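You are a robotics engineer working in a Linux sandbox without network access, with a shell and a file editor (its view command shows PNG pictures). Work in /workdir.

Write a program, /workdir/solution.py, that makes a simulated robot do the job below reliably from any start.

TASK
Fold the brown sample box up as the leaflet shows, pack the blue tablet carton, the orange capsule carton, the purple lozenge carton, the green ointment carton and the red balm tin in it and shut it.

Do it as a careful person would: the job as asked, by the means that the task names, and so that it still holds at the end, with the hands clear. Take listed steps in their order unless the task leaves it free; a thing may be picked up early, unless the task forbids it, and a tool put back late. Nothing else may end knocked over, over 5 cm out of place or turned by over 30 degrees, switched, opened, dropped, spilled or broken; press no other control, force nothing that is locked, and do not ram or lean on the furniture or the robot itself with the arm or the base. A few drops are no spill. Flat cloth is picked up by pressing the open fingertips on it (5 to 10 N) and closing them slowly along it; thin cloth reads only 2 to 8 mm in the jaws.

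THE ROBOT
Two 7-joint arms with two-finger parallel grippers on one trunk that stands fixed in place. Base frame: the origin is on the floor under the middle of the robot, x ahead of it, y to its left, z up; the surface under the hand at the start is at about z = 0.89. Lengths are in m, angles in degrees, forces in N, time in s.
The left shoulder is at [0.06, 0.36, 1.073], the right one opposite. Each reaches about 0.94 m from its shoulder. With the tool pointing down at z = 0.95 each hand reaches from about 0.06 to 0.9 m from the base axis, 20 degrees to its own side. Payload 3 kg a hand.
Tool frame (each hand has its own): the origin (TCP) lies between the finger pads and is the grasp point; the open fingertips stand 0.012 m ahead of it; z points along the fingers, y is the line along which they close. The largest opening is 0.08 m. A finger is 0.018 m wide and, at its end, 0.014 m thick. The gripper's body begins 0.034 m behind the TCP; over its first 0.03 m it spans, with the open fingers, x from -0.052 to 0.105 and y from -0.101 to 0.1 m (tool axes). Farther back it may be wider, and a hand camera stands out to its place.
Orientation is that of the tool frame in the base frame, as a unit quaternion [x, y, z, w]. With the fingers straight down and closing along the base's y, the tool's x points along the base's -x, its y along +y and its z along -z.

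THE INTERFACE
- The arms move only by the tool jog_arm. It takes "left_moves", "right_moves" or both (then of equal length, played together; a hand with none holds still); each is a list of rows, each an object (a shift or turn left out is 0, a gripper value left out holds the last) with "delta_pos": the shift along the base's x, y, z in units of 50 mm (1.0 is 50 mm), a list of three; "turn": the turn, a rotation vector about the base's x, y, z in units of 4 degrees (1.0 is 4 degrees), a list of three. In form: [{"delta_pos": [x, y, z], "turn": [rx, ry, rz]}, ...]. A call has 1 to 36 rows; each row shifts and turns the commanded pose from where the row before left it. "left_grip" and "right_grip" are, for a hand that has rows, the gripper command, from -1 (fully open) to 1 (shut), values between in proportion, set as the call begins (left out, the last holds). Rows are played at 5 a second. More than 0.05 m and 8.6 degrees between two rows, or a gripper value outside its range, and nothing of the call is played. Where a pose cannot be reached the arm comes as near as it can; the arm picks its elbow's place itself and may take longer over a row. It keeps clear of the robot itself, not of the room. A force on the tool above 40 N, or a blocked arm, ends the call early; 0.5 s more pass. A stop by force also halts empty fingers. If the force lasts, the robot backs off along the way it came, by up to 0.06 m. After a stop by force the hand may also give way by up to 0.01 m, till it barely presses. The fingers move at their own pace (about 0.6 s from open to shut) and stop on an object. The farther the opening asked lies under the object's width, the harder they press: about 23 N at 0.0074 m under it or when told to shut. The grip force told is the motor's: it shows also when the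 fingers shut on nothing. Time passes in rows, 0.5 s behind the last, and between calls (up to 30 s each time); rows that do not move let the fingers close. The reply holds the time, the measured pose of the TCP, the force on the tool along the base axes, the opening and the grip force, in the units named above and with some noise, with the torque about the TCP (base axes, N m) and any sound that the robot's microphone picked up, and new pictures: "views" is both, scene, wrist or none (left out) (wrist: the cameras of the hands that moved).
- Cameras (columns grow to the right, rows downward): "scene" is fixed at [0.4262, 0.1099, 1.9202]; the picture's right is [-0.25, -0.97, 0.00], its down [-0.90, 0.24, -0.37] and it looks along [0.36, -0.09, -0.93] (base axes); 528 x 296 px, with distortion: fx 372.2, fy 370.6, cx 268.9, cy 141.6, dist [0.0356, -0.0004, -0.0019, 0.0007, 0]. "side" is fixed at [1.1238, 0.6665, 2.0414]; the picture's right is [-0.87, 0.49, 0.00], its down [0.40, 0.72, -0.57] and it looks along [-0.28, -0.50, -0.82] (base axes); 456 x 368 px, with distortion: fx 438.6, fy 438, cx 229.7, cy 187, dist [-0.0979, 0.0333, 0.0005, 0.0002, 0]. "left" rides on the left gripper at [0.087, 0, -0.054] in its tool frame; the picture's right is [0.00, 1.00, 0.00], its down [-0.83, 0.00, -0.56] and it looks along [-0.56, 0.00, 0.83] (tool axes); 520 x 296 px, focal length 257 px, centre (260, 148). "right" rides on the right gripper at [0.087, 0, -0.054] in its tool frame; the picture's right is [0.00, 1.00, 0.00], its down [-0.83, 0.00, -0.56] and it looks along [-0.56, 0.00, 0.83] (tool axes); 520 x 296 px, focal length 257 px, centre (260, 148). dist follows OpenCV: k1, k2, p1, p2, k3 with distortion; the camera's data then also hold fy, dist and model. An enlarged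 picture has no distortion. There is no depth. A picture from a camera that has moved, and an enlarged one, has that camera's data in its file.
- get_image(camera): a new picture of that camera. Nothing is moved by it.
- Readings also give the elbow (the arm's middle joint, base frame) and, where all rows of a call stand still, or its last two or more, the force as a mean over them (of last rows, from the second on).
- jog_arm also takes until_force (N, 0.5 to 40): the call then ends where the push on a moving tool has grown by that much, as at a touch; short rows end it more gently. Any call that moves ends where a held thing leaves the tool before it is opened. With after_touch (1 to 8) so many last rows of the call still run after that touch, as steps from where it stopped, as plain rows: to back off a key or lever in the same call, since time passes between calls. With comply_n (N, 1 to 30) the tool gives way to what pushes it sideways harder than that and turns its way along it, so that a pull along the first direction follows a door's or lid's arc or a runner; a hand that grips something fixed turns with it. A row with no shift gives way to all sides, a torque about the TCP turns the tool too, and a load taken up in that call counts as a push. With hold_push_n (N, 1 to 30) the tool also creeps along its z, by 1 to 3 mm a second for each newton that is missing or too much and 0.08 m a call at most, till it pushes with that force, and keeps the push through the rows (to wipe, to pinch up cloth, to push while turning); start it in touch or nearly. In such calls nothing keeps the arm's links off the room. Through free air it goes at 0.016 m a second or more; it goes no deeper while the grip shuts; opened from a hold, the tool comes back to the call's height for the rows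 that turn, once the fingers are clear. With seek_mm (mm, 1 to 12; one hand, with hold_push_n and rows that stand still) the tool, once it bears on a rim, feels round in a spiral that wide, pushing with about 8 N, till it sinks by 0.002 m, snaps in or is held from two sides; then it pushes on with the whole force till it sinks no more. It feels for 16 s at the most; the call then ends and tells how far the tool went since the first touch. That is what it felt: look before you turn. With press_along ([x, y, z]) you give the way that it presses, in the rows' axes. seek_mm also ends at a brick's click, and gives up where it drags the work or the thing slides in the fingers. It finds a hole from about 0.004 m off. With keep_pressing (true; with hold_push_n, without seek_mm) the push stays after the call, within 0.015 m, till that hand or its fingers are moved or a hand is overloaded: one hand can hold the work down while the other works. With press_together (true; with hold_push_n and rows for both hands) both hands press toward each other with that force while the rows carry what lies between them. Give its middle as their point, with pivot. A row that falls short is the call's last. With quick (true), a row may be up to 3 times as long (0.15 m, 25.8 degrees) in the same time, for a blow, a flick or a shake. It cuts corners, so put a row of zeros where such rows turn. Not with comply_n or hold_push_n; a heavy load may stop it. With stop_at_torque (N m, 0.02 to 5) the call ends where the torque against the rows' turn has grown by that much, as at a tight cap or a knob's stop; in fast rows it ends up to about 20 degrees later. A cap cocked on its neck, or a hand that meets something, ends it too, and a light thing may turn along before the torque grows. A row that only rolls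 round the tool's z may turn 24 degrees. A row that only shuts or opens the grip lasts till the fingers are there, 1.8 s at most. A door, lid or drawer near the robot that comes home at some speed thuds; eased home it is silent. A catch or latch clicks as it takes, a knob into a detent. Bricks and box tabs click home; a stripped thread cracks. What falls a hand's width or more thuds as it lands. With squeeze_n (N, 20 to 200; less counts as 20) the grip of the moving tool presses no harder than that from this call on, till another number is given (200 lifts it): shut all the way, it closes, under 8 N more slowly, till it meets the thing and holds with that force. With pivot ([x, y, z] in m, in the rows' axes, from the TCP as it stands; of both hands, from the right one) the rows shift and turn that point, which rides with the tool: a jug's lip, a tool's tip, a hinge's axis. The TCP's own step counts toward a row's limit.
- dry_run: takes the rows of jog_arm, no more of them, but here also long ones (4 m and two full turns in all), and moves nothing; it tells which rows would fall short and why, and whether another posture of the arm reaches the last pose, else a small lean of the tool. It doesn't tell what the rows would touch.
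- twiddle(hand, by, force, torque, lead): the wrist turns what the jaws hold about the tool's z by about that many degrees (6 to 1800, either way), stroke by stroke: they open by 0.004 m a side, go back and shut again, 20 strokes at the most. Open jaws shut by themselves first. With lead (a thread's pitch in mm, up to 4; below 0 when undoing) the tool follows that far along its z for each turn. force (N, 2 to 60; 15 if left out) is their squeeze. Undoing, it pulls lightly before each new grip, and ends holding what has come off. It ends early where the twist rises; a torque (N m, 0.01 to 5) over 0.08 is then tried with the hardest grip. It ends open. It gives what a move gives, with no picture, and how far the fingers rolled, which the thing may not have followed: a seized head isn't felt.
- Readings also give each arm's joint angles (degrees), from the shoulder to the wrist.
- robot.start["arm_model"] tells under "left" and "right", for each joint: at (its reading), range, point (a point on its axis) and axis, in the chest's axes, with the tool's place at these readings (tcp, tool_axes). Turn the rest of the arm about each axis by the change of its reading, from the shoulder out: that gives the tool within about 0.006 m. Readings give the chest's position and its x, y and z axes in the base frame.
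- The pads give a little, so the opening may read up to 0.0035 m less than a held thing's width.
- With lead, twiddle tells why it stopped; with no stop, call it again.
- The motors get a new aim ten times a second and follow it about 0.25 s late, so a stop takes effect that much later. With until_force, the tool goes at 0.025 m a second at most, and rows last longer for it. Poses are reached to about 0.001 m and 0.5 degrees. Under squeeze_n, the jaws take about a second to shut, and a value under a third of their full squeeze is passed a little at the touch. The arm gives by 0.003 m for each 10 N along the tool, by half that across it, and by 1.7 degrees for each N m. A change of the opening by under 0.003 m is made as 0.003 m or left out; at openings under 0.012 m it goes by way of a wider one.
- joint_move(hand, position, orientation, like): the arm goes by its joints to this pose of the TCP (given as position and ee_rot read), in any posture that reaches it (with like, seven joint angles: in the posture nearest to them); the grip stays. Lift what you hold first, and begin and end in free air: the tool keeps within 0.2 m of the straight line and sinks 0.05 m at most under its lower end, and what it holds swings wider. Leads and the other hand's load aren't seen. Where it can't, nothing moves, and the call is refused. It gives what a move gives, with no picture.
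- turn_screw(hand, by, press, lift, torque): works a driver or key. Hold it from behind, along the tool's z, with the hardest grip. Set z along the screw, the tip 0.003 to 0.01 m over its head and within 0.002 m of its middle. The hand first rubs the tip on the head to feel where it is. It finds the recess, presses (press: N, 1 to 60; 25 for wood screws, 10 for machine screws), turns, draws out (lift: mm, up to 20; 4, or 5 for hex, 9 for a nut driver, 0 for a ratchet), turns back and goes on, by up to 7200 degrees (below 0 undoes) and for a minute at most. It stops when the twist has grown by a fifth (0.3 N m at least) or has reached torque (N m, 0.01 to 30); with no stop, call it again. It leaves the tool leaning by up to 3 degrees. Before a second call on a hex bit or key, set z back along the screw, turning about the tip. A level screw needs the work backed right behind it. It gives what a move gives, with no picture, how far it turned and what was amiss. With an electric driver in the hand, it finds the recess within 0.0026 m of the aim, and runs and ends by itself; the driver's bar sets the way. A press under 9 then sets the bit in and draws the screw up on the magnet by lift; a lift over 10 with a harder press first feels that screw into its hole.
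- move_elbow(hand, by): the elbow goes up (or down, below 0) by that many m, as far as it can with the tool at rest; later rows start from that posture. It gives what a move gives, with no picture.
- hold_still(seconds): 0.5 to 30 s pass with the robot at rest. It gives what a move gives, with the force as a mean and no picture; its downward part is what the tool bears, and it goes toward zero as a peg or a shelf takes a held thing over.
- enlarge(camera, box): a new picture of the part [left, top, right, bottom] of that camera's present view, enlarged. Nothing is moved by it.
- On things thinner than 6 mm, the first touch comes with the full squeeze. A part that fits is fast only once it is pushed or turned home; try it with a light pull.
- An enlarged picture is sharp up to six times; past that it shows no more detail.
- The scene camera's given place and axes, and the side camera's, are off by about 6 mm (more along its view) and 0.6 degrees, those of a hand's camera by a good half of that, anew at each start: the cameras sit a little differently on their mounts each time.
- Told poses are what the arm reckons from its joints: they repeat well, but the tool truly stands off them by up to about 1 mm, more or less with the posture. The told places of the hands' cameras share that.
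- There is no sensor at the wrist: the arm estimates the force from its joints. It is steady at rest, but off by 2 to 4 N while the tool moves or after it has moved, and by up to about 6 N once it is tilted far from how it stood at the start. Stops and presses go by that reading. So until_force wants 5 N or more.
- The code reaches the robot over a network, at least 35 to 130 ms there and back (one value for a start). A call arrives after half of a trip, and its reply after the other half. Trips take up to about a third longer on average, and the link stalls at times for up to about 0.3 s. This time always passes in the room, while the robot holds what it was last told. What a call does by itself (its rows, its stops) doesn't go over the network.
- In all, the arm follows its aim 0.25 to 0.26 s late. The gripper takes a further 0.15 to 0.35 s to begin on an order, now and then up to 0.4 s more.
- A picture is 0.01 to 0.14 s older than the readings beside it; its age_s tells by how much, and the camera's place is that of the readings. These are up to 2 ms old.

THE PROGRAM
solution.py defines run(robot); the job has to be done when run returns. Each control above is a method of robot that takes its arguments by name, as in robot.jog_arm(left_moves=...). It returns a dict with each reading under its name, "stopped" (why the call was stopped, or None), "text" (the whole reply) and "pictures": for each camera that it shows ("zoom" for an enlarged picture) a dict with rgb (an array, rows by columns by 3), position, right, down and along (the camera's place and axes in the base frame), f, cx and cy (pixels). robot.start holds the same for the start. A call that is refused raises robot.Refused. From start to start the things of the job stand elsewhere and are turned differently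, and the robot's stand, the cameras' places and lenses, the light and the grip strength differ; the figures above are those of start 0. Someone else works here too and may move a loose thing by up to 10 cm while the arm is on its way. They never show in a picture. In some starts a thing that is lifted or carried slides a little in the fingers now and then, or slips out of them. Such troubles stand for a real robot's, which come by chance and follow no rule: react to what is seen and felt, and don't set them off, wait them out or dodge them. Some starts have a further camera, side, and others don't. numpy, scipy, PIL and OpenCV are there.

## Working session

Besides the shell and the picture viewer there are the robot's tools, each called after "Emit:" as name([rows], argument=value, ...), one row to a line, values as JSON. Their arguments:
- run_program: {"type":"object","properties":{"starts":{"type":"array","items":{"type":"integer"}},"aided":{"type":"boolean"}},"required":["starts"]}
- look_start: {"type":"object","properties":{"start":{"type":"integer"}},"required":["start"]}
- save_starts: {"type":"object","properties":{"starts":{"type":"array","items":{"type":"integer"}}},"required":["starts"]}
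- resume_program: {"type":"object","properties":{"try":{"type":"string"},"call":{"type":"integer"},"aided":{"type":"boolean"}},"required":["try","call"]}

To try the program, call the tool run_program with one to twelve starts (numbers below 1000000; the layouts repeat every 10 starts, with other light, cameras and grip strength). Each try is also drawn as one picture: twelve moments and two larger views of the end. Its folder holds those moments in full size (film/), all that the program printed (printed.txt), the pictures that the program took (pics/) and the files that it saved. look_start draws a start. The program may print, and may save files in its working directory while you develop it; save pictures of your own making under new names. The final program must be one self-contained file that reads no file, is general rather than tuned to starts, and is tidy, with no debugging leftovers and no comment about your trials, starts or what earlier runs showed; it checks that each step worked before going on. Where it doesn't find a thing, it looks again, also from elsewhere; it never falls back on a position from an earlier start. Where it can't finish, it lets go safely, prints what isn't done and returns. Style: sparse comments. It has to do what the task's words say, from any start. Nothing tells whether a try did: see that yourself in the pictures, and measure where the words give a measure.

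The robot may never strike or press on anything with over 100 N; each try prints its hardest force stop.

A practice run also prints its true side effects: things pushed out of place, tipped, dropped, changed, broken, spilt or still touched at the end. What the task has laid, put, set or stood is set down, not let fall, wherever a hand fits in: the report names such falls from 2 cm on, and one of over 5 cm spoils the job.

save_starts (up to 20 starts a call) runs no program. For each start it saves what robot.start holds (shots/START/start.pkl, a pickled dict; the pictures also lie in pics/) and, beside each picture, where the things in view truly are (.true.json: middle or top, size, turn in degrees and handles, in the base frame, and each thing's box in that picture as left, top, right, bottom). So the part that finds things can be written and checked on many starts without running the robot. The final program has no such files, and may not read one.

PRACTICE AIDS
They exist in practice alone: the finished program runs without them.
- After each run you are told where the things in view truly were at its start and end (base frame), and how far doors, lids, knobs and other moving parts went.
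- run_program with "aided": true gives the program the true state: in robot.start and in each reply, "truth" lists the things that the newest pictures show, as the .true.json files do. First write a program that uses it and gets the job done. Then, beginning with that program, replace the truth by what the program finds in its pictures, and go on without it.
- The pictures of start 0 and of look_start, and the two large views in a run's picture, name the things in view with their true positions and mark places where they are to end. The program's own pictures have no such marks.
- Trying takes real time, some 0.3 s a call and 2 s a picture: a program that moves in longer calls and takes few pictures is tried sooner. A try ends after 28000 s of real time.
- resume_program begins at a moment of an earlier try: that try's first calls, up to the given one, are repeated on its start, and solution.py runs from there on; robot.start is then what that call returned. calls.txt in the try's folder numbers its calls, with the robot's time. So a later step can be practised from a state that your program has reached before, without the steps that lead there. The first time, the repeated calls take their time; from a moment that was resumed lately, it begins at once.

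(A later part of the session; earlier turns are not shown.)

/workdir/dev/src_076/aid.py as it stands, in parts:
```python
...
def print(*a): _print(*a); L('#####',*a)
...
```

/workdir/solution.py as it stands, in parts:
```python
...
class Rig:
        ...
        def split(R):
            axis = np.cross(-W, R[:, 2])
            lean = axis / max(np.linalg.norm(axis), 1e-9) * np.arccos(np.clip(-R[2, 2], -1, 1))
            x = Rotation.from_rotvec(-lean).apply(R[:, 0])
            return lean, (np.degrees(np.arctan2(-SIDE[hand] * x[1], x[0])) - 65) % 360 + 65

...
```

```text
truly, at the end (base frame, m): brown sample box middle [0.62, 0.039, 0.891], turned 1.0 degrees; blue tablet carton middle [0.556, 0.068, 0.902], turned -89.0 degrees; brown sample box inside top [0.62, 0.041, 0.893], turned 1.0 degrees; orange capsule carton middle [0.6, 0.071, 0.902], turned -92.0 degrees; purple lozenge carton middle [0.666, 0.085, 0.902], turned -179.0 degrees; green ointment carton middle [0.591, 0.004, 0.903], turned -179.0 degrees; red balm tin middle [0.666, 0.033, 0.902], turned -80.0 degrees; brown sample box wall top middle [0.621, -0.032, 0.939], turned to 86.9 degrees (shut 90.0, open 0.0); brown sample box front wall middle [0.621, -0.035, 0.915], turned to 89.4 degrees (shut 90.0, open 0.0); brown sample box lid flap middle [0.62, -0.024, 0.92], turned to 87.1 degrees (shut 90.0, open 0.0); brown sample box inner wall middle [0.621, -0.028, 0.916], turned to 92.2 degrees (shut 90.0, open 0.0); brown sample box left front ear middle [0.553, -0.033, 0.915], turned to 89.6 degrees (shut 90.0, open 0.0); brown sample box right front ear middle [0.688, -0.031, 0.915], turned to 89.6 degrees (shut 90.0, open 0.0); brown sample box lid middle [0.62, 0.046, 0.939], turned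 to 92.4 degrees (shut 90.0, open 0.0); steel sample tray middle [0.676, -0.317, 0.896], turned -80.0 degrees; brown sample box left lid wing middle [0.528, 0.042, 0.921], turned to 89.7 degrees (shut 90.0, open 0.0)
truly, parts that move: brown sample box left front ear turns from 90 (shut) to 0 (open) degrees: -0 at the start, -6.2 to 144.4 on the way, 89.6 at the end; brown sample box lid flap turns from 90 (shut) to 0 (open) degrees: 0 at the start, 0 to 116.6 on the way, 87.1 at the end; brown sample box lid turns from 90 (shut) to 0 (open) degrees: -0 at the start, -0.2 to 92.4 on the way, 92.4 at the end; brown sample box left lid wing turns from 90 (shut) to 0 (open) degrees: 0 at the start, 0 to 152.1 on the way, 89.7 at the end; brown sample box left side turns from 90 (shut) to 0 (open) degrees: 0 at the start, 0 to 138.8 on the way, 89.4 at the end; brown sample box back wall turns from 90 (shut) to 0 (open) degrees: -0 at the start, -1.5 to 90.6 on the way, 87.3 at the end; brown sample box left back ear turns from 90 (shut) to 0 (open) degrees: 0 at the start, -6.4 to 142 on the way, 89.4 at the end; brown sample box right lid wing turns from 90 (shut) to 0 (open) degrees: 0 at the start, 0 to 151.5 on the way, 90.2 at the end
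The box is folded, packed and shut.

start 123: the program ran to its end; ended at 1286 s after 590 calls; force stops 1, the hardest at 40 N; side effects: none; picture: runs/076_start123/film.png
truly, at the start (base frame, m): brown sample box middle [0.645, -0.008, 0.891], turned -19.0 degrees; blue tablet carton middle [0.614, -0.298, 0.903], turned -106.0 degrees; brown sample box inside top [0.646, -0.006, 0.893], turned -19.0 degrees; orange capsule carton middle [0.686, -0.318, 0.903], turned -106.0 degrees; purple lozenge carton middle [0.925, 0.254, 0.903], turned -158.0 degrees; green ointment carton middle [0.957, 0.175, 0.904], turned -158.0 degrees; red balm tin middle [0.758, -0.338, 0.903], turned -106.0 degrees; steel sample tray middle [0.686, -0.318, 0.896], turned -106.0 degrees; brown sample box left lid wing middle [0.603, 0.211, 0.891], turned to 0.0 degrees (shut 90.0, open 0.0); brown sample box lid flap middle [0.735, 0.256, 0.891], turned to 0.0 degrees (shut 90.0, open 0.0); brown sample box lid middle [0.706, 0.172, 0.891], turned to -0.0 degrees (shut 90.0, open 0.0); brown sample box left back ear middle [0.563, 0.123, 0.891], turned to 0.0 degrees (shut 90.0, open 0.0); brown sample box inner wall middle [0.597, -0.151, 0.891], turned to -0.0 degrees (shut 90.0, open 0.0); brown sample box back wall middle [0.677, 0.085, 0.891], turned to -0.0 degrees (shut 90.0, open 0.0); brown sample box wall top middle [0.605, -0.126, 0.891], turned to -0.0 degrees (shut 90.0, open 0.0); brown sample box right lid wing middle [0.811, 0.14, 0.891], turned to 0.0 degrees (shut 90.0, open 0.0)
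truly, at the end (base frame, m): brown sample box middle [0.62, 0.039, 0.891], turned 0.0 degrees; blue tablet carton middle [0.556, 0.068, 0.902], turned -90.0 degrees; brown sample box inside top [0.62, 0.041, 0.893], turned 0.0 degrees; orange capsule carton middle [0.602, 0.069, 0.902], turned -90.0 degrees; purple lozenge carton middle [0.664, 0.086, 0.902], turned -180.0 degrees; green ointment carton middle [0.592, 0.005, 0.903], turned -179.0 degrees; red balm tin middle [0.667, 0.031, 0.902], turned -105.0 degrees; brown sample box wall top middle [0.62, -0.032, 0.939], turned to 87.4 degrees (shut 90.0, open 0.0); brown sample box front wall middle [0.62, -0.036, 0.915], turned to 89.4 degrees (shut 90.0, open 0.0); brown sample box lid flap middle [0.62, -0.024, 0.92], turned to 87.9 degrees (shut 90.0, open 0.0); brown sample box inner wall middle [0.62, -0.028, 0.916], turned to 91.7 degrees (shut 90.0, open 0.0); brown sample box left front ear middle [0.553, -0.032, 0.915], turned to 89.6 degrees (shut 90.0, open 0.0); brown sample box right front ear middle [0.688, -0.032, 0.915], turned to 89.6 degrees (shut 90.0, open 0.0); brown sample box lid middle [0.62, 0.045, 0.939], turned to 91.8 degrees (shut 90.0, open 0.0); steel sample tray middle [0.686, -0.318, 0.896], turned -106.0 degrees; brown sample box left lid wing middle [0.529, 0.042, 0.921], turned to 91.6 degrees (shut 90.0, open 0.0)
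truly, parts that move: brown sample box left lid wing turns from 90 (shut) to 0 (open) degrees: 0 at the start, 0 to 154.8 on the way, 91.6 at the end; brown sample box lid flap turns from 90 (shut) to 0 (open) degrees: 0 at the start, 0 to 122.8 on the way, 87.9 at the end; brown sample box lid turns from 90 (shut) to 0 (open) degrees: -0 at the start, -0.2 to 91.8 on the way, 91.8 at the end; brown sample box left back ear turns from 90 (shut) to 0 (open) degrees: 0 at the start, -7.7 to 143 on the way, 89.4 at the end; brown sample box inner wall turns from 90 (shut) to 0 (open) degrees: -0 at the start, -0 to 100.8 on the way, 91.7 at the end; brown sample box back wall turns from 90 (shut) to 0 (open) degrees: -0 at the start, -0.4 to 90.6 on the way, 87.9 at the end; brown sample box wall top turns from 90 (shut) to 0 (open) degrees: -0 at the start, -0.3 to 98.3 on the way, 87.4 at the end; brown sample box right lid wing turns from 90 (shut) to 0 (open) degrees: 0 at the start, 0 to 153.2 on the way, 91.1 at the end
Trying again: stopped in row 1 (right hand): the force on the tool passed its limit at 40 N (the readings are from after the stop); the commanded pose is now the measured one
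Trying again: stopped in row 13 (right hand): the held thing left the tool; the commanded pose is now the measured one
The box is folded, packed and shut.

start 124: the program ran to its end; ended at 1309 s after 576 calls; force stops 0; side effects: none; picture: runs/076_start124/film.png
truly, at the start (base frame, m): brown sample box middle [0.714, -0.027, 0.891], turned 11.0 degrees; blue tablet carton middle [0.614, -0.345, 0.903], turned -86.0 degrees; brown sample box inside top [0.714, -0.025, 0.893], turned 11.0 degrees; orange capsule carton middle [0.689, -0.34, 0.903], turned -86.0 degrees; purple lozenge carton middle [0.937, 0.291, 0.903], turned -156.0 degrees; green ointment carton middle [0.971, 0.213, 0.904], turned -156.0 degrees; red balm tin middle [0.764, -0.335, 0.903], turned -86.0 degrees; brown sample box lid middle [0.679, 0.16, 0.891], turned to -0.0 degrees (shut 90.0, open 0.0); brown sample box left lid wing middle [0.57, 0.143, 0.891], turned to 0.0 degrees (shut 90.0, open 0.0); brown sample box lid flap middle [0.662, 0.247, 0.891], turned to 0.0 degrees (shut 90.0, open 0.0); brown sample box back wall middle [0.696, 0.07, 0.891], turned to -0.0 degrees (shut 90.0, open 0.0); brown sample box left back ear middle [0.578, 0.047, 0.891], turned to 0.0 degrees (shut 90.0, open 0.0); brown sample box right lid wing middle [0.786, 0.184, 0.891], turned to 0.0 degrees (shut 90.0, open 0.0); brown sample box left front ear middle [0.614, -0.147, 0.891], turned to -0.0 degrees (shut 90.0, open 0.0); brown sample box right back ear middle [0.814, 0.091, 0.891], turned to 0.0 degrees (shut 90.0, open 0.0); brown sample box left side middle [0.596, -0.049, 0.891], turned to 0.0 degrees (shut 90.0, open 0.0)
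truly, at the end (base frame, m): brown sample box middle [0.621, 0.039, 0.891], turned 0.0 degrees; blue tablet carton middle [0.557, 0.068, 0.902], turned -90.0 degrees; brown sample box inside top [0.621, 0.041, 0.893], turned 0.0 degrees; orange capsule carton middle [0.602, 0.067, 0.902], turned -90.0 degrees; purple lozenge carton middle [0.667, 0.085, 0.902], turned 180.0 degrees; green ointment carton middle [0.592, 0.003, 0.903], turned -180.0 degrees; red balm tin middle [0.668, 0.034, 0.902], turned -87.0 degrees; brown sample box wall top middle [0.621, -0.032, 0.939], turned to 86.9 degrees (shut 90.0, open 0.0); brown sample box front wall middle [0.621, -0.035, 0.915], turned to 89.4 degrees (shut 90.0, open 0.0); brown sample box lid flap middle [0.621, -0.024, 0.921], turned to 87.4 degrees (shut 90.0, open 0.0); brown sample box inner wall middle [0.621, -0.028, 0.916], turned to 92.2 degrees (shut 90.0, open 0.0); brown sample box left front ear middle [0.553, -0.032, 0.915], turned to 89.6 degrees (shut 90.0, open 0.0); brown sample box right front ear middle [0.689, -0.032, 0.915], turned to 89.6 degrees (shut 90.0, open 0.0); brown sample box lid middle [0.621, 0.046, 0.939], turned to 92.1 degrees (shut 90.0, open 0.0); brown sample box left lid wing middle [0.529, 0.043, 0.921], turned to 90.5 degrees (shut 90.0, open 0.0); steel sample tray middle [0.689, -0.34, 0.896], turned -86.0 degrees
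truly, parts that move: brown sample box lid turns from 90 (shut) to 0 (open) degrees: -0 at the start, -0.2 to 92.1 on the way, 92.1 at the end; brown sample box left lid wing turns from 90 (shut) to 0 (open) degrees: 0 at the start, 0 to 153 on the way, 90.5 at the end; brown sample box lid flap turns from 90 (shut) to 0 (open) degrees: 0 at the start, 0 to 116.4 on the way, 87.4 at the end; brown sample box back wall turns from 90 (shut) to 0 (open) degrees: -0 at the start, -1.9 to 90.5 on the way, 87.2 at the end; brown sample box left back ear turns from 90 (shut) to 0 (open) degrees: 0 at the start, -4.9 to 141.7 on the way, 89.4 at the end; brown sample box right lid wing turns from 90 (shut) to 0 (open) degrees: 0 at the start, 0 to 154.9 on the way, 91.7 at the end; brown sample box left front ear turns from 90 (shut) to 0 (open) degrees: -0 at the start, -4.7 to 144.6 on the way, 89.6 at the end; brown sample box right back ear turns from 90 (shut) to 0 (open) degrees: 0 at the start, -6.7 to 143.3 on the way, 89.4 at the end
Trying again: the orange capsule carton is not between the fingers
The box is folded, packed and shut.

start 125: the program ran to its end; ended at 1323 s after 607 calls; force stops 3, the hardest at 40 N; side effects: none; picture: runs/076_start125/film.png
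truly, at the start (base frame, m): brown sample box middle [0.671, -0.022, 0.891], turned 12.0 degrees; blue tablet carton middle [0.62, -0.293, 0.903], turned -108.0 degrees; brown sample box inside top [0.67, -0.02, 0.893], turned 12.0 degrees; orange capsule carton middle [0.691, -0.316, 0.903], turned -108.0 degrees; purple lozenge carton middle [0.917, 0.295, 0.903], turned -171.0 degrees; green ointment carton middle [0.929, 0.211, 0.904], turned -171.0 degrees; red balm tin middle [0.763, -0.339, 0.903], turned -108.0 degrees; brown sample box lid flap middle [0.615, 0.251, 0.891], turned to 0.0 degrees (shut 90.0, open 0.0); brown sample box lid middle [0.633, 0.165, 0.891], turned to -0.0 degrees (shut 90.0, open 0.0); brown sample box left lid wing middle [0.524, 0.146, 0.891], turned to 0.0 degrees (shut 90.0, open 0.0); brown sample box right lid wing middle [0.74, 0.19, 0.891], turned to 0.0 degrees (shut 90.0, open 0.0); steel sample tray middle [0.691, -0.316, 0.896], turned -108.0 degrees; brown sample box back wall middle [0.651, 0.074, 0.891], turned to -0.0 degrees (shut 90.0, open 0.0); brown sample box left back ear middle [0.534, 0.049, 0.891], turned to 0.0 degrees (shut 90.0, open 0.0); brown sample box right back ear middle [0.769, 0.098, 0.891], turned to 0.0 degrees (shut 90.0, open 0.0); brown sample box left front ear middle [0.573, -0.144, 0.891], turned to -0.0 degrees (shut 90.0, open 0.0)
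truly, at the end (base frame, m): brown sample box middle [0.618, 0.04, 0.891], turned 1.0 degrees; blue tablet carton middle [0.556, 0.069, 0.902], turned -89.0 degrees; brown sample box inside top [0.618, 0.041, 0.893], turned 1.0 degrees; orange capsule carton middle [0.599, 0.071, 0.902], turned -92.0 degrees; purple lozenge carton middle [0.665, 0.086, 0.902], turned -180.0 degrees; green ointment carton middle [0.592, 0.006, 0.903], turned -180.0 degrees; red balm tin middle [0.663, 0.034, 0.902], turned -106.0 degrees; brown sample box wall top middle [0.619, -0.032, 0.939], turned to 86.7 degrees (shut 90.0, open 0.0); brown sample box front wall middle [0.619, -0.035, 0.915], turned to 89.4 degrees (shut 90.0, open 0.0); brown sample box lid flap middle [0.619, -0.024, 0.92], turned to 88.1 degrees (shut 90.0, open 0.0); brown sample box inner wall middle [0.619, -0.028, 0.916], turned to 92.4 degrees (shut 90.0, open 0.0); brown sample box left front ear middle [0.551, -0.032, 0.915], turned to 89.6 degrees (shut 90.0, open 0.0); brown sample box right front ear middle [0.687, -0.031, 0.915], turned to 89.6 degrees (shut 90.0, open 0.0); brown sample box lid middle [0.618, 0.046, 0.939], turned to 91.7 degrees (shut 90.0, open 0.0); steel sample tray middle [0.691, -0.316, 0.896], turned -108.0 degrees; brown sample box left lid wing middle [0.526, 0.042, 0.921], turned to 90.3 degrees (shut 90.0, open 0.0)
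truly, parts that move: brown sample box lid flap turns from 90 (shut) to 0 (open) degrees: 0 at the start, 0 to 121.5 on the way, 88.1 at the end; brown sample box lid turns from 90 (shut) to 0 (open) degrees: -0 at the start, -0.2 to 91.7 on the way, 91.7 at the end; brown sample box left lid wing turns from 90 (shut) to 0 (open) degrees: 0 at the start, 0 to 152.9 on the way, 90.3 at the end; brown sample box right lid wing turns from 90 (shut) to 0 (open) degrees: 0 at the start, 0 to 154 on the way, 91.1 at the end; brown sample box back wall turns from 90 (shut) to 0 (open) degrees: -0 at the start, -2.1 to 90.5 on the way, 88.1 at the end; brown sample box left back ear turns from 90 (shut) to 0 (open) degrees: 0 at the start, -7.8 to 141.7 on the way, 89.4 at the end; brown sample box right back ear turns from 90 (shut) to 0 (open) degrees: 0 at the start, -6.1 to 144.3 on the way, 89.4 at the end; brown sample box left front ear turns from 90 (shut) to 0 (open) degrees: -0 at the start, -7.5 to 144.2 on the way, 89.6 at the end
Trying again: stopped in row 1 (right hand): the force on the tool passed its limit at 40 N (the readings are from after the stop); the commanded pose is now the measured one
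Trying again: stopped in row 1 (right hand): the force on the tool passed its limit at 40 N (the readings are from after the stop); the commanded pose is now the measured one
Trying again: stopped in row 1 (left hand): the force on the tool passed its limit at 40 N (the readings are from after the stop); the commanded pose is now the measured one
The box is folded, packed and shut.

start 126: the program ran to its end; ended at 1347 s after 613 calls; force stops 2, the hardest at 40 N; side effects: none; picture: runs/076_start126/film.png
truly, at the start (base frame, m): brown sample box middle [0.678, 0.004, 0.891], turned 18.0 degrees; blue tablet carton middle [0.608, -0.306, 0.903], turned -108.0 degrees; brown sample box inside top [0.678, 0.006, 0.893], turned 18.0 degrees; orange capsule carton middle [0.679, -0.329, 0.903], turned -108.0 degrees; purple lozenge carton middle [0.937, 0.244, 0.903], turned 171.0 degrees; green ointment carton middle [0.924, 0.16, 0.904], turned 171.0 degrees; red balm tin middle [0.75, -0.353, 0.903], turned -108.0 degrees; brown sample box lid middle [0.621, 0.185, 0.891], turned to -0.0 degrees (shut 90.0, open 0.0); brown sample box back wall middle [0.649, 0.097, 0.891], turned to -0.0 degrees (shut 90.0, open 0.0); brown sample box left lid wing middle [0.516, 0.155, 0.891], turned to 0.0 degrees (shut 90.0, open 0.0); brown sample box left back ear middle [0.535, 0.061, 0.891], turned to 0.0 degrees (shut 90.0, open 0.0); brown sample box lid flap middle [0.595, 0.269, 0.891], turned to 0.0 degrees (shut 90.0, open 0.0); brown sample box right lid wing middle [0.725, 0.221, 0.891], turned to 0.0 degrees (shut 90.0, open 0.0); brown sample box right back ear middle [0.764, 0.133, 0.891], turned to 0.0 degrees (shut 90.0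, open 0.0); steel sample tray middle [0.679, -0.329, 0.896], turned -108.0 degrees; brown sample box left side middle [0.564, -0.032, 0.891], turned to 0.0 degrees (shut 90.0, open 0.0)
truly, at the end (base frame, m): brown sample box middle [0.619, 0.039, 0.891], turned 0.0 degrees; brown sample box inside top [0.619, 0.04, 0.893], turned 0.0 degrees; purple lozenge carton middle [0.664, 0.083, 0.902], turned 180.0 degrees; green ointment carton middle [0.59, 0.004, 0.903], turned -180.0 degrees; red balm tin middle [0.663, 0.033, 0.902], turned -108.0 degrees; brown sample box wall top middle [0.618, -0.033, 0.939], turned to 86.5 degrees (shut 90.0, open 0.0); brown sample box front wall middle [0.618, -0.036, 0.915], turned to 89.4 degrees (shut 90.0, open 0.0); brown sample box inner wall middle [0.618, -0.029, 0.916], turned to 92.6 degrees (shut 90.0, open 0.0); brown sample box lid flap middle [0.618, -0.024, 0.918], turned to 86.8 degrees (shut 90.0, open 0.0); brown sample box right front ear middle [0.686, -0.033, 0.915], turned to 89.6 degrees (shut 90.0, open 0.0); brown sample box left front ear middle [0.551, -0.032, 0.915], turned to 89.6 degrees (shut 90.0, open 0.0); brown sample box lid middle [0.619, 0.045, 0.938], turned to 92.9 degrees (shut 90.0, open 0.0); steel sample tray middle [0.679, -0.329, 0.896], turned -108.0 degrees; brown sample box right lid wing middle [0.71, 0.042, 0.92], turned to 90.6 degrees (shut 90.0, open 0.0); brown sample box left lid wing middle [0.527, 0.043, 0.92], turned to 90.4 degrees (shut 90.0, open 0.0); brown sample box right side middle [0.715, 0.038, 0.915], turned to 89.3 degrees (shut 90.0, open 0.0)
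truly, parts that move: brown sample box lid turns from 90 (shut) to 0 (open) degrees: -0 at the start, -0.2 to 92.9 on the way, 92.9 at the end; brown sample box back wall turns from 90 (shut) to 0 (open) degrees: -0 at the start, -2.1 to 90.5 on the way, 87.8 at the end; brown sample box left lid wing turns from 90 (shut) to 0 (open) degrees: 0 at the start, 0 to 153.3 on the way, 90.4 at the end; brown sample box left back ear turns from 90 (shut) to 0 (open) degrees: 0 at the start, -6.8 to 142.8 on the way, 89.4 at the end; brown sample box lid flap turns from 90 (shut) to 0 (open) degrees: 0 at the start, 0 to 115.9 on the way, 86.8 at the end; brown sample box right lid wing turns from 90 (shut) to 0 (open) degrees: 0 at the start, 0 to 153.5 on the way, 90.6 at the end; brown sample box right back ear turns from 90 (shut) to 0 (open) degrees: 0 at the start, -5.7 to 143.1 on the way, 89.4 at the end; brown sample box left side turns from 90 (shut) to 0 (open) degrees: 0 at the start, 0 to 139.2 on the way, 89.2 at the end
Trying again: stopped in row 1 (right hand): the force on the tool passed its limit at 40 N (the readings are from after the stop); the commanded pose is now the measured one
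Trying again: stopped in row 1 (left hand): the force on the tool passed its limit at 40 N (the readings are from after the stop); the commanded pose is now the measured one
Trying again: stopped in row 1 (left hand): the held thing left the tool; the commanded pose is now the measured one
The box is folded, packed and shut.

start 127: the program ran to its end; ended at 1331 s after 588 calls; force stops 1, the hardest at 40 N; side effects: none; picture: runs/076_start127/film.png
truly, at the start (base frame, m): brown sample box middle [0.67, -0.039, 0.891], turned -13.0 degrees; blue tablet carton middle [0.643, -0.346, 0.903], turned -79.0 degrees; brown sample box inside top [0.671, -0.038, 0.893], turned -13.0 degrees; orange capsule carton middle [0.716, -0.332, 0.903], turned -79.0 degrees; purple lozenge carton middle [0.979, 0.236, 0.903], turned 159.0 degrees; green ointment carton middle [0.948, 0.157, 0.904], turned 159.0 degrees; red balm tin middle [0.79, -0.318, 0.903], turned -79.0 degrees; brown sample box left lid wing middle [0.608, 0.174, 0.891], turned to 0.0 degrees (shut 90.0, open 0.0); brown sample box left back ear middle [0.576, 0.083, 0.891], turned to 0.0 degrees (shut 90.0, open 0.0); brown sample box lid middle [0.714, 0.146, 0.891], turned to -0.0 degrees (shut 90.0, open 0.0); brown sample box lid flap middle [0.735, 0.231, 0.891], turned to 0.0 degrees (shut 90.0, open 0.0); steel sample tray middle [0.716, -0.332, 0.896], turned -79.0 degrees; brown sample box back wall middle [0.693, 0.056, 0.891], turned to -0.0 degrees (shut 90.0, open 0.0); brown sample box inner wall middle [0.636, -0.186, 0.891], turned to -0.0 degrees (shut 90.0, open 0.0); brown sample box left side middle [0.554, -0.012, 0.891], turned to 0.0 degrees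 (shut 90.0, open 0.0); brown sample box wall top middle [0.642, -0.161, 0.891], turned to -0.0 degrees (shut 90.0, open 0.0)
truly, at the end (base frame, m): brown sample box middle [0.62, 0.041, 0.891], turned -1.0 degrees; blue tablet carton middle [0.557, 0.073, 0.902], turned -91.0 degrees; brown sample box inside top [0.62, 0.042, 0.893], turned -1.0 degrees; orange capsule carton middle [0.6, 0.072, 0.902], turned -91.0 degrees; purple lozenge carton middle [0.664, 0.088, 0.902], turned 179.0 degrees; green ointment carton middle [0.59, 0.005, 0.903], turned 179.0 degrees; red balm tin middle [0.667, 0.033, 0.902], turned -80.0 degrees; brown sample box wall top middle [0.62, -0.031, 0.939], turned to 87.4 degrees (shut 90.0, open 0.0); brown sample box front wall middle [0.62, -0.034, 0.915], turned to 89.4 degrees (shut 90.0, open 0.0); brown sample box lid flap middle [0.62, -0.022, 0.922], turned to 87.8 degrees (shut 90.0, open 0.0); brown sample box inner wall middle [0.62, -0.027, 0.916], turned to 91.7 degrees (shut 90.0, open 0.0); brown sample box left front ear middle [0.552, -0.03, 0.915], turned to 89.6 degrees (shut 90.0, open 0.0); brown sample box right front ear middle [0.687, -0.031, 0.915], turned to 89.6 degrees (shut 90.0, open 0.0); brown sample box lid middle [0.621, 0.048, 0.94], turned to 91.6 degrees (shut 90.0, open 0.0); brown sample box left lid wing middle [0.529, 0.045, 0.922], turned to 91.2 degrees (shut 90.0, open 0.0); brown sample box right lid wing middle [0.713, 0.044, 0.922], turned to 89.5 degrees (shut 90.0, open 0.0)
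truly, parts that move: brown sample box left lid wing turns from 90 (shut) to 0 (open) degrees: 0 at the start, 0 to 154.9 on the way, 91.2 at the end; brown sample box left back ear turns from 90 (shut) to 0 (open) degrees: 0 at the start, -6.9 to 143.6 on the way, 89.4 at the end; brown sample box lid turns from 90 (shut) to 0 (open) degrees: -0 at the start, -0.2 to 91.7 on the way, 91.6 at the end; brown sample box lid flap turns from 90 (shut) to 0 (open) degrees: 0 at the start, 0 to 120.9 on the way, 87.8 at the end; brown sample box back wall turns from 90 (shut) to 0 (open) degrees: -0 at the start, -0.8 to 90.6 on the way, 87.2 at the end; brown sample box inner wall turns from 90 (shut) to 0 (open) degrees: -0 at the start, -0 to 108.3 on the way, 91.7 at the end; brown sample box left side turns from 90 (shut) to 0 (open) degrees: 0 at the start, 0 to 139.3 on the way, 89 at the end; brown sample box wall top turns from 90 (shut) to 0 (open) degrees: -0 at the start, -0.3 to 98 on the way, 87.4 at the end
Trying again: stopped in row 1 (left hand): the force on the tool passed its limit at 40 N (the readings are from after the stop); the commanded pose is now the measured one
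Trying again: the orange capsule carton is not between the fingers
The box is folded, packed and shut.

start 128: the program ran to its end; ended at 1219 s after 555 calls; force stops 0; side effects: none; picture: runs/076_start128/film.png
truly, at the start (base frame, m): brown sample box middle [0.654, -0.016, 0.891], turned 1.0 degrees; blue tablet carton middle [0.626, -0.308, 0.903], turned -94.0 degrees; brown sample box inside top [0.654, -0.014, 0.893], turned 1.0 degrees; orange capsule carton middle [0.701, -0.313, 0.903], turned -94.0 degrees; purple lozenge carton middle [0.971, 0.202, 0.903], turned 170.0 degrees; green ointment carton middle [0.957, 0.119, 0.904], turned 170.0 degrees; red balm tin middle [0.776, -0.318, 0.903], turned -94.0 degrees; brown sample box left lid wing middle [0.539, 0.175, 0.891], turned to 0.0 degrees (shut 90.0, open 0.0); brown sample box left front ear middle [0.536, -0.119, 0.891], turned to -0.0 degrees (shut 90.0, open 0.0); brown sample box left back ear middle [0.532, 0.078, 0.891], turned to 0.0 degrees (shut 90.0, open 0.0); brown sample box lid middle [0.649, 0.174, 0.891], turned to -0.0 degrees (shut 90.0, open 0.0); brown sample box lid flap middle [0.647, 0.262, 0.891], turned to 0.0 degrees (shut 90.0, open 0.0); brown sample box inner wall middle [0.657, -0.167, 0.891], turned to -0.0 degrees (shut 90.0, open 0.0); brown sample box wall top middle [0.657, -0.141, 0.891], turned to -0.0 degrees (shut 90.0, open 0.0); brown sample box back wall middle [0.651, 0.082, 0.891], turned to -0.0 degrees (shut 90.0, open 0.0); steel sample tray middle [0.701, -0.313, 0.896], turned -94.0 degrees
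truly, at the end (base frame, m): brown sample box middle [0.62, 0.037, 0.891], turned 0.0 degrees; blue tablet carton middle [0.555, 0.068, 0.902], turned -91.0 degrees; brown sample box inside top [0.62, 0.039, 0.893], turned 0.0 degrees; orange capsule carton middle [0.6, 0.07, 0.902], turned -92.0 degrees; purple lozenge carton middle [0.663, 0.084, 0.902], turned 180.0 degrees; green ointment carton middle [0.591, -0.001, 0.903], turned 180.0 degrees; red balm tin middle [0.665, 0.031, 0.902], turned -95.0 degrees; brown sample box wall top middle [0.619, -0.034, 0.939], turned to 85.3 degrees (shut 90.0, open 0.0); brown sample box front wall middle [0.619, -0.037, 0.915], turned to 89.4 degrees (shut 90.0, open 0.0); brown sample box lid flap middle [0.619, -0.025, 0.92], turned to 87.0 degrees (shut 90.0, open 0.0); brown sample box inner wall middle [0.619, -0.03, 0.916], turned to 93.8 degrees (shut 90.0, open 0.0); brown sample box left front ear middle [0.552, -0.033, 0.915], turned to 89.6 degrees (shut 90.0, open 0.0); brown sample box right front ear middle [0.687, -0.034, 0.915], turned to 89.6 degrees (shut 90.0, open 0.0); brown sample box lid middle [0.62, 0.045, 0.939], turned to 92.5 degrees (shut 90.0, open 0.0); steel sample tray middle [0.701, -0.313, 0.896], turned -94.0 degrees; brown sample box left lid wing middle [0.528, 0.042, 0.921], turned to 90.7 degrees (shut 90.0, open 0.0)
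truly, parts that move: brown sample box left lid wing turns from 90 (shut) to 0 (open) degrees: 0 at the start, 0 to 153.9 on the way, 90.7 at the end; brown sample box left front ear turns from 90 (shut) to 0 (open) degrees: -0 at the start, -6.7 to 144.1 on the way, 89.6 at the end; brown sample box left back ear turns from 90 (shut) to 0 (open) degrees: 0 at the start, -7 to 143.7 on the way, 89.4 at the end; brown sample box lid turns from 90 (shut) to 0 (open) degrees: -0 at the start, -0.2 to 92.5 on the way, 92.5 at the end; brown sample box lid flap turns from 90 (shut) to 0 (open) degrees: 0 at the start, 0 to 118.5 on the way, 87 at the end; brown sample box inner wall turns from 90 (shut) to 0 (open) degrees: -0 at the start, -0 to 108.5 on the way, 93.8 at the end; brown sample box wall top turns from 90 (shut) to 0 (open) degrees: -0 at the start, -0.3 to 97.6 on the way, 85.3 at the end; brown sample box back wall turns from 90 (shut) to 0 (open) degrees: -0 at the start, -0.7 to 90.5 on the way, 87.3 at the end
The box is folded, packed and shut.

start 129: the program ran to its end; ended at 1286 s after 581 calls; force stops 1, the hardest at 40 N; side effects: none; picture: runs/076_start129/film.png
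truly, at the start (base frame, m): brown sample box middle [0.676, 0.005, 0.891], turned 7.0 degrees; blue tablet carton middle [0.674, -0.301, 0.903], turned -89.0 degrees; brown sample box inside top [0.676, 0.007, 0.893], turned 7.0 degrees; orange capsule carton middle [0.749, -0.3, 0.903], turned -89.0 degrees; purple lozenge carton middle [0.95, 0.219, 0.903], turned -179.0 degrees; green ointment carton middle [0.951, 0.134, 0.904], turned -179.0 degrees; red balm tin middle [0.824, -0.299, 0.903], turned -89.0 degrees; brown sample box left lid wing middle [0.544, 0.184, 0.891], turned to 0.0 degrees (shut 90.0, open 0.0); brown sample box lid middle [0.654, 0.194, 0.891], turned to -0.0 degrees (shut 90.0, open 0.0); brown sample box left back ear middle [0.546, 0.087, 0.891], turned to 0.0 degrees (shut 90.0, open 0.0); brown sample box lid flap middle [0.643, 0.282, 0.891], turned to 0.0 degrees (shut 90.0, open 0.0); brown sample box back wall middle [0.665, 0.102, 0.891], turned to -0.0 degrees (shut 90.0, open 0.0); steel sample tray middle [0.749, -0.3, 0.896], turned -89.0 degrees; brown sample box left side middle [0.557, -0.009, 0.891], turned to 0.0 degrees (shut 90.0, open 0.0); brown sample box inner wall middle [0.694, -0.145, 0.891], turned to -0.0 degrees (shut 90.0, open 0.0); brown sample box right lid wing middle [0.762, 0.21, 0.891], turned to 0.0 degrees (shut 90.0, open 0.0)
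truly, at the end (base frame, m): brown sample box middle [0.619, 0.04, 0.891], turned 0.0 degrees; brown sample box inside top [0.619, 0.042, 0.893], turned 0.0 degrees; orange capsule carton middle [0.599, 0.072, 0.902], turned -93.0 degrees; purple lozenge carton middle [0.665, 0.087, 0.902], turned 180.0 degrees; green ointment carton middle [0.591, 0.005, 0.903], turned -179.0 degrees; red balm tin middle [0.665, 0.036, 0.902], turned -89.0 degrees; brown sample box wall top middle [0.619, -0.031, 0.939], turned to 86.5 degrees (shut 90.0, open 0.0); brown sample box front wall middle [0.619, -0.034, 0.915], turned to 89.4 degrees (shut 90.0, open 0.0); brown sample box lid flap middle [0.619, -0.023, 0.921], turned to 87.3 degrees (shut 90.0, open 0.0); brown sample box inner wall middle [0.619, -0.027, 0.916], turned to 92.6 degrees (shut 90.0, open 0.0); brown sample box left front ear middle [0.551, -0.031, 0.915], turned to 89.6 degrees (shut 90.0, open 0.0); brown sample box right front ear middle [0.687, -0.031, 0.915], turned to 89.6 degrees (shut 90.0, open 0.0); brown sample box lid middle [0.619, 0.047, 0.939], turned to 92.2 degrees (shut 90.0, open 0.0); brown sample box left lid wing middle [0.527, 0.044, 0.921], turned to 90.6 degrees (shut 90.0, open 0.0); brown sample box right lid wing middle [0.711, 0.044, 0.921], turned to 90.2 degrees (shut 90.0, open 0.0); steel sample tray middle [0.749, -0.3, 0.896], turned -89.0 degrees
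truly, parts that move: brown sample box left lid wing turns from 90 (shut) to 0 (open) degrees: 0 at the start, 0 to 153.4 on the way, 90.6 at the end; brown sample box lid turns from 90 (shut) to 0 (open) degrees: -0 at the start, -0.2 to 92.2 on the way, 92.2 at the end; brown sample box left back ear turns from 90 (shut) to 0 (open) degrees: 0 at the start, -6.8 to 142.3 on the way, 89.4 at the end; brown sample box lid flap turns from 90 (shut) to 0 (open) degrees: 0 at the start, 0 to 118.8 on the way, 87.3 at the end; brown sample box back wall turns from 90 (shut) to 0 (open) degrees: -0 at the start, -1.4 to 90.5 on the way, 87.2 at the end; brown sample box left side turns from 90 (shut) to 0 (open) degrees: 0 at the start, 0 to 139.2 on the way, 89.3 at the end; brown sample box inner wall turns from 90 (shut) to 0 (open) degrees: -0 at the start, -0 to 109 on the way, 92.6 at the end; brown sample box right lid wing turns from 90 (shut) to 0 (open) degrees: 0 at the start, 0 to 152.6 on the way, 90.2 at the end
Trying again: stopped in row 1 (right hand): the force on the tool passed its limit at 40 N (the readings are from after the stop); the commanded pose is now the measured one
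The box is folded, packed and shut.
```

```bash
cd /workdir; cmp solution.py dev/final_076.py && echo same; python3 - <<'EOF'
import glob,os,cv2,numpy as np
ims=[]
for s in (126,129):
    fs=sorted(glob.glob(f'runs/076_start{s}/pics/*_right.png'),key=lambda f:int(os.path.basename(f).split('_')[0]))
    print([os.path.basename(f) for f in fs[-8:]])
    for f in fs[-6:]:
        im=cv2.imread(f); cv2.putText(im,f'{s} '+os.path.basename(f),(3,14),0,.5,(0,0,255),1); ims.append(im)
cv2.imwrite('view/s.png',np.vstack([np.hstack(ims[i:i+3]) for i in range(0,12,3)]))
EOF
head -5 runs/076_start125/calls.txt | cut -c1-300; grep -n -i -E "force on the tool|limit" runs/076_start*/calls.txt | cut -c1-260
```

```text
same
['590_right.png', '598_right.png', '606_right.png', '610_right.png', '612_right.png', '629_right.png', '632_right.png', '667_right.png']
['557_right.png', '565_right.png', '572_right.png', '576_right.png', '578_right.png', '596_right.png', '598_right.png', '634_right.png']
1 5.0 s jog_arm
2 5.1 s get_image
3 5.2 s get_image
4 10.5 s jog_arm
5 10.6 s get_image
```

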